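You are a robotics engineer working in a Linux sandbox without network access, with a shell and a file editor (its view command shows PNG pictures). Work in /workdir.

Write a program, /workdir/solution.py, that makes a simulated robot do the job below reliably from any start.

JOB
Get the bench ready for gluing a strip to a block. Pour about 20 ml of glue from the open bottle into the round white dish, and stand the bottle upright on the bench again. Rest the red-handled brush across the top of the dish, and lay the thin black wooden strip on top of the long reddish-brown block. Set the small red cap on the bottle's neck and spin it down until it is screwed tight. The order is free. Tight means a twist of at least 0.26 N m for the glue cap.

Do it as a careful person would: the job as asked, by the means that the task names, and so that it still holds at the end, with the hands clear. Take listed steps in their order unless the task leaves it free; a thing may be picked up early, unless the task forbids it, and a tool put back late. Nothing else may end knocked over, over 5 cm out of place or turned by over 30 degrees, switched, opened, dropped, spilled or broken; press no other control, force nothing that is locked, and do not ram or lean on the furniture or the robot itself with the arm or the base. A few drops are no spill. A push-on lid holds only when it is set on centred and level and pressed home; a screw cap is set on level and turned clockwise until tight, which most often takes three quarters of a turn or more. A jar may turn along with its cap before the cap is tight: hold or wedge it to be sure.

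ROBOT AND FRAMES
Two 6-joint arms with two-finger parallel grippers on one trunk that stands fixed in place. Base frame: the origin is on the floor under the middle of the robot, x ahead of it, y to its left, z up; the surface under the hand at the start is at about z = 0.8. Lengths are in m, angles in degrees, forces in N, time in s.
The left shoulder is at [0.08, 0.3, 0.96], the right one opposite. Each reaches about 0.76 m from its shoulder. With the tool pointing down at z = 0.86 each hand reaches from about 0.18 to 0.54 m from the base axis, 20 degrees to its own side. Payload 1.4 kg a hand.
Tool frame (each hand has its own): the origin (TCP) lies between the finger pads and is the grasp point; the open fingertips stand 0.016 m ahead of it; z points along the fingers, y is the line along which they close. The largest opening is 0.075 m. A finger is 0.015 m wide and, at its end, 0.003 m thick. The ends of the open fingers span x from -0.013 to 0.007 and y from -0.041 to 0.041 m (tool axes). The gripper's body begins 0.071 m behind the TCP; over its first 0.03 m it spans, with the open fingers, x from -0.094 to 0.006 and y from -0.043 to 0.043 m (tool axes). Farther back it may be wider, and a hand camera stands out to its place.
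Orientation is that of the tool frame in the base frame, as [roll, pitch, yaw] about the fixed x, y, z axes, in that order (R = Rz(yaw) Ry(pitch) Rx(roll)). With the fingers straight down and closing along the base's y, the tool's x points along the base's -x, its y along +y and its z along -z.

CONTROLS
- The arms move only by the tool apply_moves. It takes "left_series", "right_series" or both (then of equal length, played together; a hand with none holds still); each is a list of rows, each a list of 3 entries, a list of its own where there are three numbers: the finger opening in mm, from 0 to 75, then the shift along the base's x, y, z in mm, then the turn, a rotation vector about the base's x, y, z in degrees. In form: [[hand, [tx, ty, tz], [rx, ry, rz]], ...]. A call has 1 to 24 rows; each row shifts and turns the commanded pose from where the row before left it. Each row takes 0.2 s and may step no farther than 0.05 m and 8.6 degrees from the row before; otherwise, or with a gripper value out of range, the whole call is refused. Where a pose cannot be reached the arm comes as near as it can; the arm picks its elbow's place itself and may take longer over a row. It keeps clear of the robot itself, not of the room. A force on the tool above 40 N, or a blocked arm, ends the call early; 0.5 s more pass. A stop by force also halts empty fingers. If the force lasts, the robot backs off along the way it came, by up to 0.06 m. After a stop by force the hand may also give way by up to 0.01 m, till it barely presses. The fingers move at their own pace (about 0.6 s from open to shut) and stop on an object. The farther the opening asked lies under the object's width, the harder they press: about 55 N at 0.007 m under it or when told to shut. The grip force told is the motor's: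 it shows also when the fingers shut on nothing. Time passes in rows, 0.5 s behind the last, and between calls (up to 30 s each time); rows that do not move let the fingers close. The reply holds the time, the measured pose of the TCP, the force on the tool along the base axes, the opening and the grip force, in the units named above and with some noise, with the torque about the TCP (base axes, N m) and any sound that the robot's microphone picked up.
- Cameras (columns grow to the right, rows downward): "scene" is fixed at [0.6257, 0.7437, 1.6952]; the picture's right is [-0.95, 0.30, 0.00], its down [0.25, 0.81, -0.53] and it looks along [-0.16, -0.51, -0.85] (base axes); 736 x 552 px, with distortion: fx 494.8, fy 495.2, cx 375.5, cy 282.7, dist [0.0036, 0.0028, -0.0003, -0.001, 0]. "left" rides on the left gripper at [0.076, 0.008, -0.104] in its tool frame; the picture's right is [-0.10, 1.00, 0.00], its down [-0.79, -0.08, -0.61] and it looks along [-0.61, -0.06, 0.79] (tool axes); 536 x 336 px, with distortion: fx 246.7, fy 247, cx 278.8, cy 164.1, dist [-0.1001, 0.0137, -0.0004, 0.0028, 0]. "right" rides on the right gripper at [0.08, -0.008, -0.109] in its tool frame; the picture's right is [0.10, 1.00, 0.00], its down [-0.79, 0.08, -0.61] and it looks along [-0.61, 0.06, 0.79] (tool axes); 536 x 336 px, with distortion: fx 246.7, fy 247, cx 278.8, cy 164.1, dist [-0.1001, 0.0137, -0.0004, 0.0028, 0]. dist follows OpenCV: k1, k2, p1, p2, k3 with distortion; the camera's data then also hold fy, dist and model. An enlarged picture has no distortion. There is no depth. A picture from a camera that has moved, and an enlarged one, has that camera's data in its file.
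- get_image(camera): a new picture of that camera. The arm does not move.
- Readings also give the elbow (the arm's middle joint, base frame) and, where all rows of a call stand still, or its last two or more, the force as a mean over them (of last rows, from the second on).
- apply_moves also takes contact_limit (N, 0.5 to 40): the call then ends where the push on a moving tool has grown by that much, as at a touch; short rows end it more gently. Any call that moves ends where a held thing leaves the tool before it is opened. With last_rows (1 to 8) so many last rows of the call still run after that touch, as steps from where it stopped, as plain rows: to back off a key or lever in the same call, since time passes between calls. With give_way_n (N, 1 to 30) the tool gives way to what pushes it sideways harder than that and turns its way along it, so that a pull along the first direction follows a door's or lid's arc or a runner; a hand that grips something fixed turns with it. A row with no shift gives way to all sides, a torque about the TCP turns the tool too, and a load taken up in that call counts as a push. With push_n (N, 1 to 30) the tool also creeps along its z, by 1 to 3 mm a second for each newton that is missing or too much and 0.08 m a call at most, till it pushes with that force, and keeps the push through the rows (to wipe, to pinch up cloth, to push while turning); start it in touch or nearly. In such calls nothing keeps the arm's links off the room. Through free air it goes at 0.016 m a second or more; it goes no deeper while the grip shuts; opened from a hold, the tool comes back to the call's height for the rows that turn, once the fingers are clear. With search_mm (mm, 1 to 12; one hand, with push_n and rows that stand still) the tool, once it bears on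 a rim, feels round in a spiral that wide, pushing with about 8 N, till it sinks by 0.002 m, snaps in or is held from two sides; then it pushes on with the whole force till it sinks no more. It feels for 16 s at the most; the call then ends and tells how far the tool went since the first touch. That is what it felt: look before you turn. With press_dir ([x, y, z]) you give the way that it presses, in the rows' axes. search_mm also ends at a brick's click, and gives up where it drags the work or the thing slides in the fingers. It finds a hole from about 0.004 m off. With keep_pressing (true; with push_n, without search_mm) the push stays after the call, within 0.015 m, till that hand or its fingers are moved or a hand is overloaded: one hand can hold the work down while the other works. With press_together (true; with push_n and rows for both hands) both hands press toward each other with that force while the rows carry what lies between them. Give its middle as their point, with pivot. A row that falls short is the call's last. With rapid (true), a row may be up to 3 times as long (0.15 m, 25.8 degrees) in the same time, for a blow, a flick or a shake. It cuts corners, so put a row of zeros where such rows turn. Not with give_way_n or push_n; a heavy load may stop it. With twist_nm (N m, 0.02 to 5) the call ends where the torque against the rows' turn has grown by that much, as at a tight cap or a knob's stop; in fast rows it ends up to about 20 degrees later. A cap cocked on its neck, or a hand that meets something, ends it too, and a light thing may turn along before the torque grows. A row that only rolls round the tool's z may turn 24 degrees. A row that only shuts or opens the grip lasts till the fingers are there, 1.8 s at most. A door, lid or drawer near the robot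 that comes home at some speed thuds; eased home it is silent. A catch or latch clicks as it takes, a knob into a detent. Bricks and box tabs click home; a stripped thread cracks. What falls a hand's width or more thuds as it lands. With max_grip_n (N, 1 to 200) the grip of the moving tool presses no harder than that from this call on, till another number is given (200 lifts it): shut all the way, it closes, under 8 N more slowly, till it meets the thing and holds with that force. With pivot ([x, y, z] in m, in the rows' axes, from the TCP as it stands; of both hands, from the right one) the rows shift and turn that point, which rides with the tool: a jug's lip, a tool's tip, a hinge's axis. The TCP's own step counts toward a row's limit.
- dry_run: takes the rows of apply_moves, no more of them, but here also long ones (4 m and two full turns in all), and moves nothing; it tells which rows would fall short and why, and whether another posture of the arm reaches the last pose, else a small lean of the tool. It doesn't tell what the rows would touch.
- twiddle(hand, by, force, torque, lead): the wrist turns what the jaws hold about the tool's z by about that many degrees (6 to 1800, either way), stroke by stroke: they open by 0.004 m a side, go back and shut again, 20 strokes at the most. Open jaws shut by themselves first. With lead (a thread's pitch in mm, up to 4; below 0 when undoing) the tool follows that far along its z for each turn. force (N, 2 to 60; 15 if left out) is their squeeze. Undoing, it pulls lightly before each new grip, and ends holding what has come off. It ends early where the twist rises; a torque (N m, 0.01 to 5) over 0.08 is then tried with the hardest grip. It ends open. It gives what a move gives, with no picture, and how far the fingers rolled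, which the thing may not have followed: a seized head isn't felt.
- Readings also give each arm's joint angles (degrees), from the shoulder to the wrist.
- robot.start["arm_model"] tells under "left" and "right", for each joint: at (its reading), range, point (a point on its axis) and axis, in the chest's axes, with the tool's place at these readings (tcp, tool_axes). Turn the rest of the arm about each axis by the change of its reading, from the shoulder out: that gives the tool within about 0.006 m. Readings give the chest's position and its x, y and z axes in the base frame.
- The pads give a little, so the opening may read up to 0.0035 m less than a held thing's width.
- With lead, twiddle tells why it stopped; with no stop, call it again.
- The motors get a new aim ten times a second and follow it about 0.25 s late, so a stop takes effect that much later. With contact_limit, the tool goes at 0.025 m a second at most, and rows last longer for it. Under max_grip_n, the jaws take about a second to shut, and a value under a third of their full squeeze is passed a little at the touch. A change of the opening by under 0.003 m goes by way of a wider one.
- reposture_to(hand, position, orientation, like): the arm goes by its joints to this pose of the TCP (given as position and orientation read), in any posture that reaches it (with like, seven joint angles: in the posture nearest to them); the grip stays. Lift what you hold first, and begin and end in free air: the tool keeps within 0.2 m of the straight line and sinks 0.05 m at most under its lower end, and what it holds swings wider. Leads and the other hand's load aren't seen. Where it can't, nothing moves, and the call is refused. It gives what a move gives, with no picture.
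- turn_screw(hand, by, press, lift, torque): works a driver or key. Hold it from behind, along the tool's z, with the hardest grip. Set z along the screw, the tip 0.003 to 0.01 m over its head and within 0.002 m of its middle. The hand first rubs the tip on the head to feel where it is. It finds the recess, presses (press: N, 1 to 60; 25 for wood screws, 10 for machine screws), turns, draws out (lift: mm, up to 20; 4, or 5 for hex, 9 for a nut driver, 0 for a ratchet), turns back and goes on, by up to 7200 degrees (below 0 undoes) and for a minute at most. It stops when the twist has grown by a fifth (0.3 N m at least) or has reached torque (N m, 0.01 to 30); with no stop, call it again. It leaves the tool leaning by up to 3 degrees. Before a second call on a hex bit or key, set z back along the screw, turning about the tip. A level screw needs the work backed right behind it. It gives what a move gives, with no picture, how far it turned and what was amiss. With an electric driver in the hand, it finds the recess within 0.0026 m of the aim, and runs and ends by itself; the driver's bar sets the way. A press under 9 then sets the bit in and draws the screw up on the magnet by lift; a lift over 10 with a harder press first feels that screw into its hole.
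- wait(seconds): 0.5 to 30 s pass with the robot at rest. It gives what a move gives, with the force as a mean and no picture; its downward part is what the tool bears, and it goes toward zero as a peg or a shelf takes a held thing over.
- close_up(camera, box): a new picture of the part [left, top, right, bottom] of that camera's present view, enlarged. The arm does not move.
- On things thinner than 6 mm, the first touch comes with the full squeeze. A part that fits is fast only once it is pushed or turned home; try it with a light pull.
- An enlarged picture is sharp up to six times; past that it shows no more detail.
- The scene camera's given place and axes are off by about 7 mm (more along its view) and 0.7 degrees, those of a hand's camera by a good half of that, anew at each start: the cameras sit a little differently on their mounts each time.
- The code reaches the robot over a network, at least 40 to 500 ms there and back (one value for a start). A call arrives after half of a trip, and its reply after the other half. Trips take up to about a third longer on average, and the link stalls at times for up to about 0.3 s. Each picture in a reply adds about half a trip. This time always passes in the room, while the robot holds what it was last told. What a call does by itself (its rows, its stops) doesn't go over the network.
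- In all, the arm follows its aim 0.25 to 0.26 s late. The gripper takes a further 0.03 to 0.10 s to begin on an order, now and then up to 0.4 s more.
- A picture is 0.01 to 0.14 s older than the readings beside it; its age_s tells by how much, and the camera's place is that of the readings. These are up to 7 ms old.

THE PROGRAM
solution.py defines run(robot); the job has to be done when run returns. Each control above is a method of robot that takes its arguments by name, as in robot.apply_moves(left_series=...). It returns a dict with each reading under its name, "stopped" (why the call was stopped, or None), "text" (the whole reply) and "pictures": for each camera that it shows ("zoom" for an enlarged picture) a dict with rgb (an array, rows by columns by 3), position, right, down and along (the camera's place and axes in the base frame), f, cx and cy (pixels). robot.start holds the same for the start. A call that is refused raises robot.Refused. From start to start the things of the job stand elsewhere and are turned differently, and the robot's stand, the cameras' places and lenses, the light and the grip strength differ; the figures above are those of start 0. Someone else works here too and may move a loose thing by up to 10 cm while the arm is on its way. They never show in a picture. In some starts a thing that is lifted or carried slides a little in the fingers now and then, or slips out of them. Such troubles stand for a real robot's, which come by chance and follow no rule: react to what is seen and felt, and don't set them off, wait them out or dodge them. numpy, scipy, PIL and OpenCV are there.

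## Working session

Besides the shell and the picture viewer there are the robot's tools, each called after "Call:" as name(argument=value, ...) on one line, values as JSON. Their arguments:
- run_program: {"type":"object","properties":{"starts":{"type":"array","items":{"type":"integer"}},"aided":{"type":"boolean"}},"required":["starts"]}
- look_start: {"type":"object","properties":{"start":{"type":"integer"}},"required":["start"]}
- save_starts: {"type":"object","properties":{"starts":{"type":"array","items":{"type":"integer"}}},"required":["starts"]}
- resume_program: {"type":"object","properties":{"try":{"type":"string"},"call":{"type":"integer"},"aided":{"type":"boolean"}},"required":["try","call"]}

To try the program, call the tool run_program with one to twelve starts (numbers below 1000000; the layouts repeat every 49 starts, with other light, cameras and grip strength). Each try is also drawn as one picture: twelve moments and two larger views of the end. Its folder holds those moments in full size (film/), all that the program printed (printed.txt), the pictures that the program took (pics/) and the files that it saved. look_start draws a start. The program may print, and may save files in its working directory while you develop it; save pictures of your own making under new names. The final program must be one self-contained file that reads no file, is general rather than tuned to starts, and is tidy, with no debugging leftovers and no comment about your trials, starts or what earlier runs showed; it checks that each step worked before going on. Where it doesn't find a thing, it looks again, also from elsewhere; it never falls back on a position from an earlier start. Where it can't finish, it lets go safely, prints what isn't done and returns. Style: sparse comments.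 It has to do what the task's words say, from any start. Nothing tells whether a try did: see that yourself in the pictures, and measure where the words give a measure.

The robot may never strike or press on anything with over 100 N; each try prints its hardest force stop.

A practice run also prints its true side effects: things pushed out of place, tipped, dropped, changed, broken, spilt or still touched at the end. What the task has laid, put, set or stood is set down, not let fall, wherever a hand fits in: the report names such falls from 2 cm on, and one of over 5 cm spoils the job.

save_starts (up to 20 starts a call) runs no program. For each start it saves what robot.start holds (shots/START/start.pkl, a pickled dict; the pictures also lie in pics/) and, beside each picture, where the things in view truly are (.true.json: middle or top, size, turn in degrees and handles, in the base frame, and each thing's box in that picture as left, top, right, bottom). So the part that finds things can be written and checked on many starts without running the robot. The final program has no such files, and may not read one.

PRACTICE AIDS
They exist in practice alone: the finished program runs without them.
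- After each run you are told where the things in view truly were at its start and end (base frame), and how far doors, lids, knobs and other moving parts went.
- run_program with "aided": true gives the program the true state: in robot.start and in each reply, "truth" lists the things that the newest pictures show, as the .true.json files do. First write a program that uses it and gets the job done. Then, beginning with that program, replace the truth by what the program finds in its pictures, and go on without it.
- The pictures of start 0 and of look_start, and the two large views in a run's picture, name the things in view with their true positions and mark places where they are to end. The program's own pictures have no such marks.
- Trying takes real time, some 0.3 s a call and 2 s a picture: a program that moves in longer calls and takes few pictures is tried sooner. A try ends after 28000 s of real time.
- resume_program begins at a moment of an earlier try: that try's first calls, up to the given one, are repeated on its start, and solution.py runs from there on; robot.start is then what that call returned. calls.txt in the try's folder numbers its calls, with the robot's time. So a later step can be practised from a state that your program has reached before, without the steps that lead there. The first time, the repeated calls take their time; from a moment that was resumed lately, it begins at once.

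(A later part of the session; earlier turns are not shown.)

```bash
cd /workdir; wc -l src/* dev/*.py; cat src/a_geom.py src/b_view.py
```

```text
   197 src/a_geom.py
   220 src/b_view.py
    69 src/c_body.py
   253 src/d_things.py
   242 src/e_rig.py
   300 src/f_eyes.py
   295 src/g_hands.py
    91 src/h_job.py
    14 dev/ba1.py
    36 dev/ba2.py
    18 dev/ba3.py
    48 dev/cal.py
    11 dev/chk_body.py
    35 dev/colors.py
    11 dev/cv.py
    44 dev/design.py
    35 dev/det1.py
    16 dev/det2.py
    34 dev/fit1.py
    65 dev/kin0.py
     4 dev/lib.py
    19 dev/mont.py
    37 dev/off.py
    17 dev/rect.py
    16 dev/reg1.py
    21 dev/shape.py
     8 dev/sheet.py
     5 dev/t1.py
    17 dev/t10.py
     7 dev/t11.py
     5 dev/t12.py
    16 dev/t13.py
    20 dev/t14.py
    27 dev/t2.py
     4 dev/t3.py
    12 dev/t4.py
     7 dev/t5.py
     6 dev/t6.py
    14 dev/t7.py
    20 dev/t8.py
     9 dev/t9.py
    77 dev/tools.py
    62 dev/vis0.py
    22 dev/x1.py
     9 dev/x10.py
    29 dev/x2.py
    33 dev/x3.py
    15 dev/x4.py
    23 dev/x5.py
    15 dev/x6.py
    35 dev/x7.py
     6 dev/x8.py
     4 dev/x9.py
  2655 total
"""Pour glue into the dish, cap the bottle, lay the strip on the block and rest the brush on the dish.

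The arms' readings are off by degrees, so the bench's cork is mapped first and every
hand picture is located on that map. Things are found by fitting their shapes to the pictures.
"""
import copy

import cv2
import numpy as np
from scipy.optimize import least_squares
from scipy.spatial.distance import cdist
from scipy.spatial.transform import Rotation

DEG = np.pi / 180
BENCH = 0.8
UP = np.array([0.0, 0.0, 1.0])


class Trouble(Exception):
    """A step could not be done as planned."""


# ---------------------------------------------------------------- geometry

def turn(axis, angle):
    angle = np.asarray(angle, float)
    i, j = (axis + 1) % 3, (axis + 2) % 3
    R = np.zeros(angle.shape + (3, 3))
    R[..., axis, axis] = 1
    R[..., i, i] = R[..., j, j] = np.cos(angle)
    R[..., j, i] = np.sin(angle)
    R[..., i, j] = -R[..., j, i]
    return R


def rx(angle):
    return turn(0, angle)


def ry(angle):
    return turn(1, angle)


def rz(angle):
    return turn(2, angle)


def pose(R=np.eye(3), p=(0, 0, 0)):
    R, p = np.asarray(R, float), np.asarray(p, float)
    T = np.zeros(np.broadcast_shapes(R.shape[:-2], p.shape[:-1]) + (4, 4))
    T[..., :3, :3], T[..., :3, 3], T[..., 3, 3] = R, p, 1
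    return T


def inv(T):
    R = np.swapaxes(T[..., :3, :3], -1, -2)
    return pose(R, -(R @ T[..., :3, 3:])[..., 0])


def carry(T, points):
    return np.asarray(points) @ np.swapaxes(T[..., :3, :3], -1, -2) + T[..., None, :3, 3]


def shifted(T, by):
    return pose(p=by) @ T


def rotvec(R):
    return Rotation.from_matrix(R).as_rotvec()


def spin(vector):
    return Rotation.from_rotvec(vector).as_matrix()


def nudge(x):
    return pose(spin(x[..., 3:]), x[..., :3])


def gap(A, B):
    """Distance and angle between poses."""
    trace = np.einsum("...ij,...ij", A[..., :3, :3], B[..., :3, :3])
    return (np.linalg.norm(A[..., :3, 3] - B[..., :3, 3], axis=-1),
            np.arccos(np.clip((trace - 1) / 2, -1, 1)))


def blend(A, B, t):
    t = np.asarray(t, float)[:, None]
    R = spin(t * rotvec(B[:3, :3] @ A[:3, :3].T)) @ A[:3, :3]
    return pose(R, A[:3, 3] + t * (B[:3, 3] - A[:3, 3]))


def standing(x, y, yaw=0.0, z=BENCH):
    x, y, z = np.broadcast_arrays(x, y, z)
    return pose(rz(yaw), np.stack([x, y, z], -1))


def heading(T):
    return np.arctan2(T[..., 1, 0], T[..., 0, 0])


def lean(T):
    return np.arccos(np.clip(T[..., 2, 2], -1, 1))


def wrap(angle):
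    return (angle + np.pi) % (2 * np.pi) - np.pi


def unit(v):
    return v / np.maximum(np.linalg.norm(v, axis=-1, keepdims=True), 1e-12)


def mesh(*axes):
    return [a.ravel() for a in np.meshgrid(*axes, indexing="ij")]


def solve(misfit, spread, rounds=6):
    """Gauss-Newton for unknowns of a given spread about zero; large misfits count less in later rounds."""
    x = np.zeros(len(spread))
    for k in range(rounds):
        errors = misfit(x)
        weight = (1 + (k > 1) * (errors / 2) ** 2) ** -0.5
        slopes = np.array([misfit(x + step) - errors for step in np.diag(spread * 1e-3)]) * weight * 1e3
        x = x - spread * np.linalg.solve(slopes @ slopes.T + np.eye(len(x)), slopes @ (errors * weight) + x / spread)
    return x


def pointing(azimuth, tilt, side=0.0):
    """Tool axes: fingers down, swung by tilt toward azimuth (camera behind for tilt > 0)."""
    return rz(azimuth) @ rx(side) @ ry(np.pi - np.asarray(tilt, float))


# ---------------------------------------------------------------- kinematics

SIDE = {"left": 1, "right": -1}
UPPER_ARM, FOREARM, WRIST, ELBOW_BEND = 0.264, 0.2522, 0.074, 13.76 * DEG
TOOL = np.array([0.044, 0.0, 0.1665])
LOW = np.array([-110, -85, 24, -88, -88, -118]) * DEG
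HIGH = np.array([110, 115, 172, 88, 88, 118]) * DEG


def arm_base(hand):
    return np.array([0.06, 0.3 * SIDE[hand], 0.96])


def links(hand, q):
    """Shoulder, elbow, wrist pitch joint, wrist centre, wrist link axes and tool pose."""
    q = np.moveaxis(np.asarray(q, float), -1, 0)
    R = rz(q[0])
    shoulder = arm_base(hand) + 0.02 * R[..., 0]
    elbow = shoulder + UPPER_ARM * (R @ ry(q[1]))[..., 2]
    pitch = elbow + FOREARM * (R @ ry(q[1] + q[2] - ELBOW_BEND))[..., 2]
    W = R @ ry(q[1] + q[2] + q[3])
    centre = pitch + WRIST * W[..., 2]
    R = W @ rx(q[4]) @ rz(q[5])
    return shoulder, elbow, pitch, centre, W, pose(R, centre + R @ TOOL)


def fk(hand, q):
    return links(hand, q)[-1]


def ik(hand, T):
    """Joint angles; out of reach, the elbow comes out straight and so beyond its limit."""
    w = T[..., :3, 3] - T[..., :3, :3] @ TOOL - arm_base(hand)
    q0 = np.arctan2(w[..., 1], w[..., 0])
    M = rz(-q0) @ T[..., :3, :3]
    s = np.arctan2(M[..., 0, 2], M[..., 2, 2])
    s = np.where(s < -np.pi / 2, s + 2 * np.pi, s)
    r = np.hypot(w[..., 0], w[..., 1]) - 0.02 - WRIST * np.sin(s)
    z = w[..., 2] - WRIST * np.cos(s)
    c = np.clip((r * r + z * z - UPPER_ARM ** 2 - FOREARM ** 2) / (2 * UPPER_ARM * FOREARM), -1, 1)
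    e = np.arccos(c)
    q1 = np.arctan2(r, z) - np.arctan2(FOREARM * np.sin(e), UPPER_ARM + FOREARM * c)
    q2 = e + ELBOW_BEND
    return np.stack([q0, q1, q2, s - q1 - q2, -np.arcsin(np.clip(M[..., 1, 2], -1, 1)),
                     np.arctan2(M[..., 1, 0], M[..., 1, 1])], -1)


def slack(q):
    return np.minimum(q - LOW, HIGH - q).min(-1)


def read_pose(reply, hand):
    R = Rotation.from_euler("xyz", reply[hand + "_orientation"], degrees=True).as_matrix()
    return pose(R, reply[hand + "_position"])


def read_joints(reply, hand):
    q = ik(hand, read_pose(reply, hand))
    if q[2] > ELBOW_BEND + 6 * DEG and abs(q[4]) < 84 * DEG:
        return q
    a, s = np.array(reply[hand + "_joint angles"])[[0, 1, 3, 4, 5, 6]] * DEG, -SIDE[hand]
    return np.array([s * a[0], a[1], a[2], a[3], s * (a[4] - np.pi / 2), s * a[5]])


# ---------------------------------------------------------------- pictures

def ramp(x, zero, one):
    return np.clip((x - zero) / (one - zero), 0, 1)


def sample(image, uv):
    flat = np.asarray(uv, np.float32).reshape(-1, 2)
    count = len(flat)
    flat = np.vstack([flat, np.zeros((-count % 512 or 512, 2), np.float32)]).reshape(-1, 512, 2)
    out = cv2.remap(image, flat, None, cv2.INTER_LINEAR, borderMode=cv2.BORDER_REPLICATE)
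    return out.reshape((-1,) + image.shape[2:])[:count].reshape(uv.shape[:-1] + image.shape[2:])


def fill(shape, polygons):
    mask = np.zeros(shape, np.uint8)
    for polygon in polygons:
        points = np.clip(polygon, -2e4, 2e4).astype(np.float32)
        cv2.fillConvexPoly(mask, np.round(cv2.convexHull(points) * 8).astype(np.int32), 1, shift=3)
    return mask


def grow(mask, pixels):
    size = 2 * abs(int(pixels)) + 1
    kernel = cv2.getStructuringElement(cv2.MORPH_ELLIPSE, (size, size))
    return (cv2.dilate if pixels > 0 else cv2.erode)(mask.astype(np.uint8), kernel) > 0


def camera_pose(picture):
    u, _, vt = np.linalg.svd(np.array([picture["right"], picture["down"], picture["along"]], float).T)
    return pose(u @ vt, picture["position"])


class View:
    """A picture with its lens and the best estimate of where it was taken."""

    def __init__(self, picture, T, cork=None):
        self.rgb = np.asarray(picture["rgb"])
        self.shape = self.rgb.shape[:2]
        self.f = np.array([picture["f"], picture.get("fy", picture["f"])], float)
        self.c = np.array([picture["cx"], picture["cy"]], float) - 0.5
        self.dist = np.array(picture.get("dist", np.zeros(5)), float)
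        self.T = T
        self.hidden = np.zeros(self.shape, bool)
        self.located = False
        smooth = cv2.GaussianBlur(self.rgb.astype(np.float32), (0, 0), 0.8) + 4
        self.tone = np.dstack([np.log(smooth[..., 0] / smooth[..., 1]), np.log(smooth[..., 1] / smooth[..., 2]),
                               np.log(smooth.mean(-1))])
        self.cork = self.cork_tone() if cork is None else cork
        self.maps = {}

    def cork_tone(self):
        tone = self.tone[::3, ::3].reshape(-1, 3)
        tone = tone[(tone[:, 0] > 0.05) & (tone[:, 0] < 0.5) & (tone[:, 1] > 0.24) & (tone[:, 1] < 0.7)]
        return np.median(tone, 0) if len(tone) > 300 else np.array([0.27, 0.41, 4.6], np.float32)

    def colour(self, name):
        """How much each pixel looks like a material, judged against the cork."""
        if name not in self.maps:
            self.maps[name] = COLOURS[name](*np.moveaxis(self.tone - self.cork, -1, 0)).astype(np.float32)
        return self.maps[name]

    def contrast(self):
        """The picture with its differences in hue from the cork raised above those in light."""
        if "contrast" not in self.maps:
            cork = unit(np.exp([self.cork[0], 0, -self.cork[1]]))
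            self.maps["contrast"] = (self.rgb @ (4 * np.eye(3) - 3 * np.outer(cork, cork))).astype(np.float32)
        return self.maps["contrast"]

    def without(self, mask):
        view = copy.copy(self)
        view.hidden = self.hidden | mask
        return view

    def project(self, points):
        local = (np.asarray(points) - self.T[:3, 3]) @ self.T[:3, :3]
        depth = np.maximum(local[..., 2], 1e-3)
        x, y = local[..., 0] / depth, local[..., 1] / depth
        if self.dist.any():
            k1, k2, p1, p2, k3 = self.dist
            r2 = np.minimum(x * x + y * y, 3.0)
            k = 1 + r2 * (k1 + r2 * (k2 + r2 * k3))
            u, v = np.clip(x, -2, 2), np.clip(y, -2, 2)
            x, y = x * k + 2 * p1 * u * v + p2 * (r2 + 2 * u * u), y * k + p1 * (r2 + 2 * v * v) + 2 * p2 * u * v
        return np.stack([x, y], -1) * self.f + self.c

    def rays(self, uv):
        xy = (np.asarray(uv, float).reshape(-1, 1, 2) - self.c) / self.f
        if self.dist.any():
            xy = cv2.undistortPoints(xy, np.eye(3), self.dist)
        return np.c_[xy[:, 0], np.ones(len(xy))]

    def inside(self, uv, border=1):
        return ((uv >= border) & (uv <= np.array(self.shape[::-1]) - 1 - border)).all(-1)

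    def shows(self, uv, border=1):
        pixel = np.clip(np.round(uv), 0, np.array(self.shape[::-1]) - 1).astype(int)
        return self.inside(uv, border) & ~self.hidden[pixel[..., 1], pixel[..., 0]]

    def depth(self, points):
        return (points - self.T[:3, 3]) @ self.T[:3, 2]

    def scale(self, point):
        """Pixels per metre at a point."""
        return self.f[0] / max(self.depth(point), 0.03)

    def frame(self, points):
        """A box in the picture's shape that holds the points, enlarged six times at most."""
        uv, size = self.project(points), np.array(self.shape[::-1])
        half = size * np.clip((np.ptp(uv, axis=0) / size).max(), 1 / 6, 1) / 2
        middle = np.clip((uv.min(0) + uv.max(0)) / 2, half, size - half)
        return np.r_[middle - half, middle + half].round().astype(int).tolist()


def on_plane(T, rays, z=BENCH):
    d = rays @ T[:3, :3].T
    return T[:3, 3] + d * ((z - T[2, 3]) / np.minimum(d[:, 2], -1e-3))[:, None]


COLOURS = {
    "cork": lambda a, b, l: ramp(abs(a), 0.13, 0.07) * ramp(b, -0.22, -0.12) * ramp(b, 0.3, 0.2),
    "red": lambda a, b, l: ramp(a, 0.16, 0.36) * ramp(b, -0.05, -0.14),
    "maroon": lambda a, b, l: ramp(a, -0.17, -0.07) * ramp(a, 0.45, 0.32) * ramp(b, -0.2, -0.3),
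    "ebony": lambda a, b, l: ramp(a, -0.04, -0.13) * ramp(b, -0.14, -0.26) * ramp(l, 1.1, 0.6),
    "shade": lambda a, b, l: ramp(l, -0.7, -1.1),
    "black": lambda a, b, l: ramp(a, -0.02, -0.1) * ramp(b, -0.08, -0.18) * ramp(l, -0.1, -0.5),
    "grey": lambda a, b, l: ramp(a, -0.06, -0.15) * ramp(a, -0.5, -0.42) * ramp(b, -0.12, -0.22),
    "label": lambda a, b, l: ramp(a, -0.035, -0.095),
    "cream": lambda a, b, l: ramp(a, -0.04, -0.1) * ramp(a, -0.36, -0.26) * ramp(b, -0.26, -0.16),
}


class BenchMap:
    """The cork's grain seen from above, a millimetre to a cell."""
    ORIGIN, CELL, SHAPE = np.array([0.1, -0.8]), 0.001, (900, 1720)
    HALF = 17

    def __init__(self):
        self.grain = np.zeros(self.SHAPE, np.float32)
        self.known = np.zeros(self.SHAPE, bool)

    def flatten(self, view, reach):
        height, width = view.shape
        u, v = mesh(np.linspace(0, width - 1, 12), np.linspace(0, height - 1, 12))
        seen = on_plane(view.T, view.rays(np.c_[u, v]))[:, :2]
        seen = np.clip(seen, view.T[:2, 3] - reach, view.T[:2, 3] + reach)
        low = np.clip((seen.min(0) - self.ORIGIN) / self.CELL, 0, np.array(self.SHAPE) - 60).astype(int)
        high = np.clip((seen.max(0) - self.ORIGIN) / self.CELL, low + 60, self.SHAPE).astype(int)
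        i, j = np.mgrid[low[0]:high[0], low[1]:high[1]]
        points = np.dstack([self.ORIGIN[0] + i * self.CELL, self.ORIGIN[1] + j * self.CELL, np.full(i.shape, BENCH)])
        uv = view.project(points).astype(np.float32)
        away = points - view.T[:3, 3]
        distance = np.linalg.norm(away, axis=-1)
        good = view.inside(uv) & (distance < reach) & (-away[..., 2] > 0.24 * distance)
        cork = cv2.GaussianBlur(view.colour("cork") * ~view.hidden, (0, 0), 1)
        weight = grow(good & (cv2.remap(cork, uv, None, cv2.INTER_LINEAR) > 0.6), -3).astype(np.float32)
        fine = max(view.scale(points[good].mean(0)) * self.CELL if good.any() else 1, 0.6)
        light = cv2.GaussianBlur(np.log(view.rgb.sum(-1, dtype=np.float32) + 10), (0, 0), 0.5 * fine)
        light = cv2.remap(light, uv, None, cv2.INTER_LINEAR)

        def mean(image, sigma):
            return cv2.GaussianBlur(image * weight, (0, 0), sigma) / (cv2.GaussianBlur(weight, (0, 0), sigma) + 1e-3)
        grain = mean(light, 1) - mean(light, 5)
        return low, grain / (np.sqrt(mean(grain * grain, 7)) + 2e-3) * weight, weight > 0

    def add(self, view, reach):
        (i, j), grain, good = self.flatten(view, reach)
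        area = np.s_[i:i + grain.shape[0], j:j + grain.shape[1]]
        fresh = good & ~self.known[area]
        self.grain[area][fresh] = grain[fresh]
        self.known[area] |= good

    def match(self, view, search):
        """Rays of the view and the map's points that show the same grain."""
        low, grain, good = self.flatten(view, 0.5)
        h, far = self.HALF, self.HALF + search
        cover = cv2.blur(good.astype(np.float32), (2 * h + 1, 2 * h + 1), borderType=cv2.BORDER_CONSTANT)
        stride = int(np.clip(np.sqrt((cover > 0.8).sum() / 90), 9, 40))
        pairs = []
        for i, j in np.argwhere(cover[::stride, ::stride] > 0.8) * stride:
            m, n = low + (i, j)
            if min(i, j) < h or i + h >= good.shape[0] or j + h >= good.shape[1]:
                continue
            if min(m, n) < far or m + far >= self.SHAPE[0] or n + far >= self.SHAPE[1]:
                continue
            c = cv2.matchTemplate(self.grain[m - far:m + far + 1, n - far:n + far + 1] + 1e-2,
                                  grain[i - h:i + h + 1, j - h:j + h + 1], cv2.TM_CCORR_NORMED)
            _, peak, _, (x, y) = cv2.minMaxLoc(c)
            if peak > 0.5 and 0 < x < 2 * search and 0 < y < 2 * search:
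                dy = 0.5 * (c[y - 1, x] - c[y + 1, x]) / min(c[y - 1, x] - 2 * peak + c[y + 1, x], -1e-6)
                dx = 0.5 * (c[y, x - 1] - c[y, x + 1]) / min(c[y, x - 1] - 2 * peak + c[y, x + 1], -1e-6)
                pairs.append([m, n, m + y + dy - search, n + x + dx - search])
        if len(pairs) < 10:
            return None
        here, there = (self.ORIGIN + np.array(pairs).reshape(-1, 2, 2) * self.CELL).transpose(1, 0, 2)
        inliers = cv2.findHomography(here, there, cv2.RANSAC, 0.0025 if search > 8 else 0.001, maxIters=4000)[1]
        if inliers is None or inliers.sum() < max(10, 0.3 * len(here)):
            return None
        keep = inliers[:, 0] > 0
        here, there = (np.c_[p[keep], np.full(keep.sum(), BENCH)] for p in (here, there))
        rays = (here - view.T[:3, 3]) @ view.T[:3, :3]
        return rays / rays[:, 2:], there

    def locate(self, view, search):
        """Correct the view's pose; returns the matches, or None and leaves it as it was."""
        guess = view.T
        trust = np.repeat([0.2 / (search * self.CELL), 0.07 / (search * self.CELL)], 3)
        for radius in (search, 5) if search < 20 else (search, 8, 4):
            found = self.match(view, radius)
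            if found is None:
                view.T = guess
                return None
            rays, points = found
            fit = least_squares(lambda x: np.r_[(on_plane(guess @ nudge(x), rays) - points)[:, :2].ravel() * 1e3,
                                                x * trust * 10], np.zeros(6), x_scale=0.01, loss="soft_l1", f_scale=0.5)
            view.T = guess @ nudge(fit.x)
        view.located = True
        return found
```

```bash
cd /workdir; cat src/c_body.py src/d_things.py
```

```text
# ---------------------------------------------------------------- the robot's shape

# Slices of a finger: z, far edge in x, thickness. Its near edge is at x = 0.007.
FINGER = np.array([[16, -7, 3], [8, -15, 4.5], [0, -23, 6], [-8, -31, 8.5], [-19, -42, 13], [-32, -56, 19],
                   [-46, -94, 25], [-64, -94, 25]]) / 1000
TIP = np.array([0.0065, 0.0017, 0.0157])


def box(x, y, z):
    return np.stack(mesh(x, y, z), -1) / 1000


def gripper_parts(opening):
    """Convex pieces of the hand in the tool frame."""
    parts = [box([-94, 4], [-46, 46], [-88, -64]), box([-76, -12], [-31, 31], [-200, -88]),
             box([-94, 7], [-opening * 500 - 25, opening * 500 + 25], [-72, -57])]
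    for side in (1, -1):
        slices = [[[x, side * (opening / 2 + y), z] for x in (0.007, far) for y in (0, thick)] for z, far, thick in FINGER]
        parts += [np.array(a + b) for a, b in zip(slices, slices[1:])]
    return parts


def gripper_spheres(opening, lens):
    """Rows of centre and radius that cover the hand and its camera, the fingertips first."""
    spheres = []
    for z, far, thick in FINGER:
        count = int((0.007 - far) / (0.007 + 0.2 * (0.016 - z))) + 2
        spheres += [[x, side * (opening / 2 + y), z, 0] for side in (1, -1) for x in np.linspace(far, 0.007, count)
                    for y in ((0, thick) if z < 0.01 else (thick / 2,))]
    spheres += [[x, y, -0.076, 0.012] for x in (-0.08, -0.055, -0.03, -0.006) for y in (-0.036, -0.012, 0.012, 0.036)]
    spheres += [[-0.044, 0, z, 0.031] for z in (-0.105, -0.13, -0.155, -0.178)] + [[-0.082, 0, -0.1, 0.018]]
    spheres += [[x, 0, -0.12, 0.011] for x in (0.0, 0.02, 0.04, 0.06)]
    return np.array(spheres + [[*(lens + [0.007, 0, -0.009]), 0.019]])


def link_spheres(hand, q):
    """Centres (per posture) and radii that cover the arm from the wrist to the shoulder."""
    shoulder, elbow, pitch, centre, W, _ = links(hand, q)
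    motor = -W[..., 0]
    spheres = [(centre + 0.05 * motor, 0.035), (centre + 0.066 * motor, 0.035), ((centre + pitch) / 2, 0.036), (pitch, 0.042)]
    spheres += [(elbow + t * (pitch - elbow), 0.046) for t in (0, 0.2, 0.4, 0.6, 0.8)]
    spheres += [(shoulder + t * (elbow - shoulder), 0.045) for t in (0.66, 0.33)]
    return np.stack([centre for centre, _ in spheres], -2), [radius for _, radius in spheres]


def find_fingertips(views, expected):
    """Pixels of the two open fingertips: what stays dark while the cork passes behind."""
    warm = []
    for view in views:
        level = view.rgb[..., 0].astype(np.float32) - view.rgb[..., 2]
        cork = view.colour("cork")
        around = cv2.GaussianBlur(level * cork, (0, 0), 12) / (cv2.GaussianBlur(cork, (0, 0), 12) + 0.01)
        near = cv2.GaussianBlur(cork, (0, 0), 12) > 0.15
        warm.append(np.where(near, np.clip(level / np.maximum(around, 15), 0, 1), np.nan).astype(np.float32))
    warm = np.sort(np.nan_to_num(warm), 0)[-2 if len(views) > 2 else -1:].mean(0)
    tips = []
    for u, v in np.round(expected).astype(int):
        patch = cv2.resize(warm[v - 30:v + 45, u - 35:u + 35], None, fx=4, fy=4, interpolation=cv2.INTER_CUBIC)
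        count, labels, stats, _ = cv2.connectedComponentsWithStats((patch < 0.5).astype(np.uint8))
        if count < 2:
            return None
        rows, columns = np.nonzero(labels == 1 + np.argmax(stats[1:, 4]))
        top = rows <= rows.min() + 5
        if rows.min() == 0 or np.ptp(columns[top]) > 40:
            return None
        tips.append([u - 35 + (columns[top].mean() - 1.5) / 4, v - 30 + (rows.min() - 2) / 4])
    return np.array(tips)


# ---------------------------------------------------------------- the things

def lathe(*rings, count=28):
    angle = np.arange(count) * 2 * np.pi / count
    return np.vstack([np.c_[r * np.cos(angle), r * np.sin(angle), np.full(count, z)] for r, z in rings]) / 1000


def slab(outline, *layers):
    """A shape symmetric about z = 8 mm; each layer is a half thickness and how far it stays inside the outline."""
    start = outline[0][0]
    return np.array([[max(x, start + inset * (start < -80)), side * max(y - inset, 0), 8 + way * half]
                     for x, y in outline for half, inset in layers for side in (1, -1) for way in (1, -1)]) / 1000


def facing_up(x, y, z):
    points = box(x, y, [z])
    return points, np.tile(UP, (len(points), 1))


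def facing_out(*rings, rise=0.0):
    points = lathe(*rings, count=14)
    return points, unit(unit(points * [1, 1, 0]) + rise * UP)


def sides(x, y, z):
    along, across = np.linspace(-0.8, 0.8, 5) * x, np.linspace(-0.8, 0.8, 5) * y
    return (np.vstack([box(along, [-y], [z]), box(along, [y], [z]), box([-x], across, [z]), box([x], across, [z])]),
            np.repeat([[0, -1.0, 0], [0, 1, 0], [-1, 0, 0], [1, 0, 0]], 5, 0))


def outward(view, T, points, tangents):
    """Pixels of points on a closed curve and its outward normals in the picture."""
    uv = view.project(carry(T, points))
    along = unit(view.project(carry(T, points + 1e-3 * tangents)) - uv)
    normal = np.c_[along[:, 1], -along[:, 0]]
    return uv, normal * np.sign((normal * (uv - uv.mean(0))).sum(1))[:, None]


def summit(merit, height, steps):
    """Per row, the middle of the peak of height around the best merit, and the index of that."""
    best = np.clip(np.argmax(merit, 1), 3, merit.shape[1] - 4)
    row, around = np.arange(len(best)), best[:, None] + np.arange(-3, 4)
    top = height[row[:, None], around]
    weight = np.maximum(top - 0.6 * top.max(1, keepdims=True), 0) + 1e-6
    return (weight * steps[around]).sum(1) / weight.sum(1), (row, best)


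class Thing:
    """Convex parts (for outlines), colour probes (for finding) and a size; x is its length."""

    def __init__(self, name, size, symmetry, parts, probes, seed, ring=None):
        self.name, self.size, self.symmetry = name, np.array(size) / 1000, symmetry * DEG
        self.parts, self.probes, self.ring = parts, probes, ring
        self.seed = seed[0], np.array(seed[1]) / 1000
        self.round = symmetry == 0
        self.T = self.support = None
        self.lost = False
        x, y, z = size[0] / 2, size[1] / 2, size[2]
        self.fence = facing_out((x + 5, 0)) if self.round else sides(x + 5, y + 5, 0)
        self.skin = np.vstack([part for _, part in parts]) if self.round else box(
            np.linspace(-x, x, int(x / 7) + 1), [-y, y], [0, z])

    @property
    def place(self):
        return self.T[:3, 3]

    def distance(self, points, T=None):
        local = carry(inv(self.T if T is None else T), points)
        height = abs(local[..., 2] - self.size[2] / 2) - self.size[2] / 2
        if self.round:
            radius = self.size[0] / 2
            if self.name == "bottle":
                radius = np.interp(local[..., 2], [0.07, 0.091], [radius, 0.0145])
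            out = [np.hypot(local[..., 0], local[..., 1]) - radius, height]
        else:
            out = [abs(local[..., 0]) - self.size[0] / 2, abs(local[..., 1]) - self.size[1] / 2, height]
        return np.linalg.norm(np.maximum(out, 0), axis=0) + np.minimum(np.max(out, 0), 0)

    def silhouette(self, view, T=None):
        T = self.T if T is None else T
        if view.depth(carry(T, self.skin)).min() < 0.02:
            return np.zeros(view.shape, bool)
        return fill(view.shape, [view.project(carry(T, part)) for _, part in self.parts]) > 0

    def score(self, view, poses, ground=None):
        """How well the colours fit at each pose, and how much of the thing is in sight there."""
        def probe(points, normals, image, cull=True):
            world = carry(poses, points)
            uv = view.project(world)
            front = (unit(view.T[:3, 3] - world) * carry(pose(poses[:, :3, :3]), normals)).sum(-1) > 0.15
            front |= not cull
            return sample(image, uv), front & view.shows(uv), front

        total, shown, count = np.ones(len(poses)), 0, 0
        for colour, (points, normals) in self.probes:
            value, seen, front = probe(points, normals, view.colour(colour))
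            total *= np.where(seen.any(1), (value * seen).sum(1) / np.maximum(seen.sum(1), 1) + 0.02, 0.7)
            shown, count = shown + seen.sum(1), count + front.sum(1)
        total **= 1 / len(self.probes)
        if ground is not None:
            points, normals = self.fence
            low, seen_low, _ = probe(points, normals, ground, False)
            high, seen_high, _ = probe(points + self.size * UP, normals, ground, False)
            free = np.where(seen_low & seen_high, 0.15 + 0.85 * np.maximum(low, high), 0.8)
            total *= free.mean(1) ** 2
        return total, shown / np.maximum(count, 1)

    def edges(self, view, T, reach):
        """Rows of model point, image normal and the edge seen near it; and how many were sought."""
        span = (reach * view.scale(carry(T, self.size * UP / 2)[0]) + 5.5) // 1
        steps = np.arange(-span, span + 0.1, 0.5)
        bias = np.exp(-0.5 * (steps[6:-6] / span) ** 2)
        outlines = [view.project(carry(T, part)).astype(np.float32) for _, part in self.parts]
        hulls = [cv2.convexHull(uv, returnPoints=False)[:, 0] for uv in outlines]
        rows, count = [np.zeros((0, 7))], 0
        for k, ((colour, part), hull) in enumerate(zip(self.parts, hulls)):
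            if colour is None:
                continue
            a, b = part[hull], part[np.roll(hull, -1)]
            length = np.linalg.norm(outlines[k][np.roll(hull, -1)] - outlines[k][hull], axis=1)
            at = np.r_[0, np.cumsum(length)]
            where = np.linspace(0, at[-1], int(np.clip(at[-1] / 3, 24, 110)), endpoint=False) + 0.01
            i = np.clip(np.searchsorted(at, where) - 1, 0, len(a) - 1)
            points = a[i] + ((where - at[i]) / np.maximum(length[i], 1e-6))[:, None] * (b[i] - a[i])
            uv, normal = outward(view, T, points, unit(b[i] - a[i]))
            keep = view.shows(uv, 3) & view.shows(uv + 3 * normal) & view.shows(uv - 3 * normal)
            for j, other in enumerate(hulls):
                if j != k:
                    keep &= [cv2.pointPolygonTest(outlines[j][other], p, True) < -2 for p in (uv + 2.5 * normal).tolist()]
            if keep.any():
                line = uv[keep, None] + steps[:, None] * normal[keep, None]
                seen, own = sample(view.contrast(), line), sample(view.colour(colour), line)
                if self.name in ("block", "strip", "cap"):
                    own = np.maximum(own, sample(view.colour("shade"), line))
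                slope = np.linalg.norm(seen[:, 8:-4] - seen[:, 4:-8], axis=-1)
                sharp = slope * (own[:, :-12] + 0.05) * view.shows(line[:, 6:-6])
                beyond = (1.15 - own[:, 12:]) * (1 + sample(view.colour("cork"), line[:, 12:]))
                found, best = summit(sharp * beyond * bias, slope, steps[6:-6])
                rows.append(np.c_[points[keep], normal[keep], uv[keep] + found[:, None] * normal[keep]][sharp[best] > 16])
                count += keep.sum()
        if self.ring and view.scale(carry(T, self.size * UP)[0]) > 1100:
            points = lathe(self.ring, count=72)
            uv, normal = outward(view, T, points, unit(np.cross(UP, points)))
            keep = view.shows(uv, 3) & (unit(points[:, :2]) @ unit(carry(inv(T), view.T[:3, 3])[0, :2]) > -0.1)
            if keep.any():
                red = sample(view.tone[..., 0], uv[keep, None] + steps[:, None] * normal[keep, None])
                red = red[:, 6:-6] - red.min(1, keepdims=True)
                found, best = summit(red * bias, red, steps[6:-6])
                rows.append(np.c_[points[keep], normal[keep], uv[keep] + found[:, None] * normal[keep]][red[best] > 0.15])
                count += keep.sum()
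        return np.vstack(rows), count

    def refine(self, views, place, prior, reaches=(0.005, 0.002, 0.001)):
        """Fit place(x) to the outline; prior holds the spread of each unknown. Returns pose and support."""
        x, support = np.zeros(len(prior)), 0.0
        for reach in reaches:
            data = [(view, *self.edges(view, place(x), reach)) for view in views]
            if sum(len(rows) for _, rows, _ in data) < 10:
                return place(x), 0.0

            depths = [view.depth(carry(place(x), rows[:, :3])) * max(1, view.scale(place(x)[:3, 3]) * 0.0005) for view, rows, _ in data]
            firm = np.sqrt(max(sum(map(len, depths)) / 30, 1)) / np.asarray(prior)

            def misfit(x):
                errors = []
                for (view, rows, _), depth in zip(data, depths):
                    points = carry(place(x), rows[:, :3])
                    errors.append(((view.project(points) - rows[:, 5:]) * rows[:, 3:5]).sum(1) * view.depth(points) / depth)
                return np.concatenate(errors + [x * firm])
            fit = least_squares(misfit, x, x_scale=np.asarray(prior), loss="cauchy" if reach < 0.003 else "soft_l1",
                                f_scale=0.8, xtol=1e-3, ftol=1e-4)
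            x = fit.x
            support = (abs(fit.fun[:-len(x)]) < 1.6).sum() / sum(count for _, _, count in data)
        return place(x), support

    def fit_flat(self, views, start, reaches=(0.007, 0.004, 0.002, 0.001), spread=0.02):
        return self.refine(views, lambda x: start @ standing(x[0], x[1], x[2], 0),
                           [spread, spread, 1e-3 if self.round else 15 * spread], reaches)

    def bare(self, view, T):
        """The share of its outline that shows only the surface it should lie on."""
        parts = [fill(view.shape, [view.project(carry(T, part))]).astype(int) * (1 if colour else -9) for colour, part in self.parts]
        inside = grow(np.sum(parts, 0) > 0, -1 - 0.0005 * view.scale(T[:3, 3])) & ~view.hidden
        under = np.maximum(view.colour("cork"), view.colour("maroon") * (self.support is not None and not self.support.round))
        return under[inside].mean() if inside.any() else 0.0

    def find(self, view, low, high, z, ground):
        """The best pose lying flat at height z between two corners, with its merit; None if unseen."""
        colour, seed = self.seed
        v, u = np.nonzero((view.colour(colour) > 0.5) & ~view.hidden)
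        if len(u) < 12:
            return None
        thin = np.random.default_rng(0).permutation(len(u))[:20000]
        spots = on_plane(view.T, view.rays(np.c_[u, v][thin]), z + seed[2])[:, :2]
        spots = spots[(spots > low + seed[0]).all(1) & (spots < high - seed[0]).all(1)]
        if not len(spots):
            return None
        cell = 0.004 if self.size[1] < 0.04 else 0.006
        if self.name == "felt":
            spots = (spots[::len(spots) // 1500 + 1, None] + box([-35, -18, 0, 18, 35], [-35, -18, 0, 18, 35], [0])[:, :2]).reshape(-1, 2)
        spots = np.unique(np.round(spots / cell), axis=0)[:, None] * cell
        yaw = np.arange(0, max(self.symmetry - 1e-6, 1e-6), 9 * DEG)
        centres = spots[::len(spots) * len(yaw) // 30000 + 1] - seed[0] * np.c_[np.cos(yaw), np.sin(yaw)]
        poses = standing(centres[..., 0], centres[..., 1], yaw, z).reshape(-1, 4, 4)
        if len(poses) > 3000:
            rough = view.project(carry(poses, self.probes[0][1][0][::2]))
            poses = poses[np.argsort(-sample(view.colour(self.probes[0][0]), rough).mean(1))[:6000]]
        score, shown = self.score(view, poses, ground)
        score *= ramp(shown, 0.2, 0.7)
        best = None
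        for _ in range(3):
            k = np.argmax(score)
            if score[k] < 0.25 or best and score[k] < best[1] ** 2:
                break
            score[np.linalg.norm(poses[:, :2, 3] - poses[k, :2, 3], axis=1) < 0.025] = 0
            T, support = self.fit_flat([view], poses[k])
            fit, sight = self.score(view, T[None], ground)
            merit = np.sqrt(fit[0]) * support * ramp(sight[0], 0.2, 0.7)
            if best is None or merit > best[1]:
                best = T, merit
        return best if best and best[1] > 0.35 else None


def make_things():
    """The things, tall and large ones first."""
    bulb = [(-82.5, 3), (-80, 8), (-75, 12.5), (-66, 15), (-56, 14), (-38, 9.5)]
    things = [
        Thing("bottle", (53, 53, 114), 0,
              [("label", lathe((26, 1), (26.8, 4), (26.8, 70), (24.7, 75), (14, 88))), ("label", lathe((11.6, 88), (11.6, 113.5)))],
              [("cream", facing_out((23, 77), (18, 83), rise=0.8)), ("label", facing_out((26.5, 15), (26.5, 35), (26.5, 58))),
               ("cream", facing_out((11.5, 97), (11.5, 108)))], ("cream", (0, 0, 80)), ring=(13.8, 88)),
        Thing("dish", (69, 69, 35), 0, [("grey", lathe((31.5, 0.5), (33.3, 4), (34.8, 28), (35, 34.7)))],
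              [("grey", (lathe((31.5, 35), (18, 35), count=14), np.tile(UP, (28, 1)))), ("grey", facing_out((33, 8), (33.5, 22)))],
              ("grey", (0, 0, 35))),
        Thing("block", (195, 60, 18), 180, [("maroon", box([-97.5, 97.5], [-30, 30], [0, 18]))],
              [("maroon", facing_up(np.linspace(-90, 90, 7), [-23, 0, 23], 18))], ("maroon", (0, 0, 18))),
        Thing("brush", (165, 30, 16), 360,
              [("red", slab(bulb, (1.5, 0), (5, 3), (6.5, 8))), ("red", slab([(-40, 9.5), (-8, 9.5)], (2, 0), (5, 2.5))),
               ("grey", slab([(-8, 12), (28, 12)], (3, 0), (6, 2.5))),
               ("black", np.vstack([slab([(28, 12.3), (76, 13.3)], (3, 0), (5.5, 2)), slab([(82.5, 13)], (2, 0))]))],
              [("red", facing_up([-76, -58, -48, -38, -28, -16], [-5, 0, 5], 12)), ("grey", facing_up([0, 10, 20], [-7, 0, 7], 14)),
               ("black", facing_up([38, 55, 72], [-7, 0, 7], 13))], ("red", (-45, 0, 12))),
        Thing("cap", (29, 29, 24), 0, [("red", lathe((14.5, 0), (14.5, 22.5), (13.5, 24)))],
              [("red", (lathe((11, 24), (5, 24), count=8), np.tile(UP, (16, 1)))), ("red", facing_out((14.5, 4), (14.5, 14)))],
              ("red", (0, 0, 20))),
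        Thing("strip", (89, 20, 7), 180, [("ebony", box([-44.2, 44.2], [-9.7, 9.7], [0, 6.9]))],
              [("ebony", facing_up(np.linspace(-40, 40, 7), [-6, 0, 6], 7))], ("ebony", (0, 0, 7))),
        Thing("felt", (70, 50, 30), 180, [("grey", box([-34, 34], [-24, 24], [1, 7])), (None, box([-33, 33], [-23, 23], [7, 30]))],
              [("grey", sides(35, 25, 4)), ("cork", facing_up([-22, 0, 22], [-14, 14], 30))], ("grey", (0, 0, 4))),
    ]
    return {thing.name: thing for thing in things}
```

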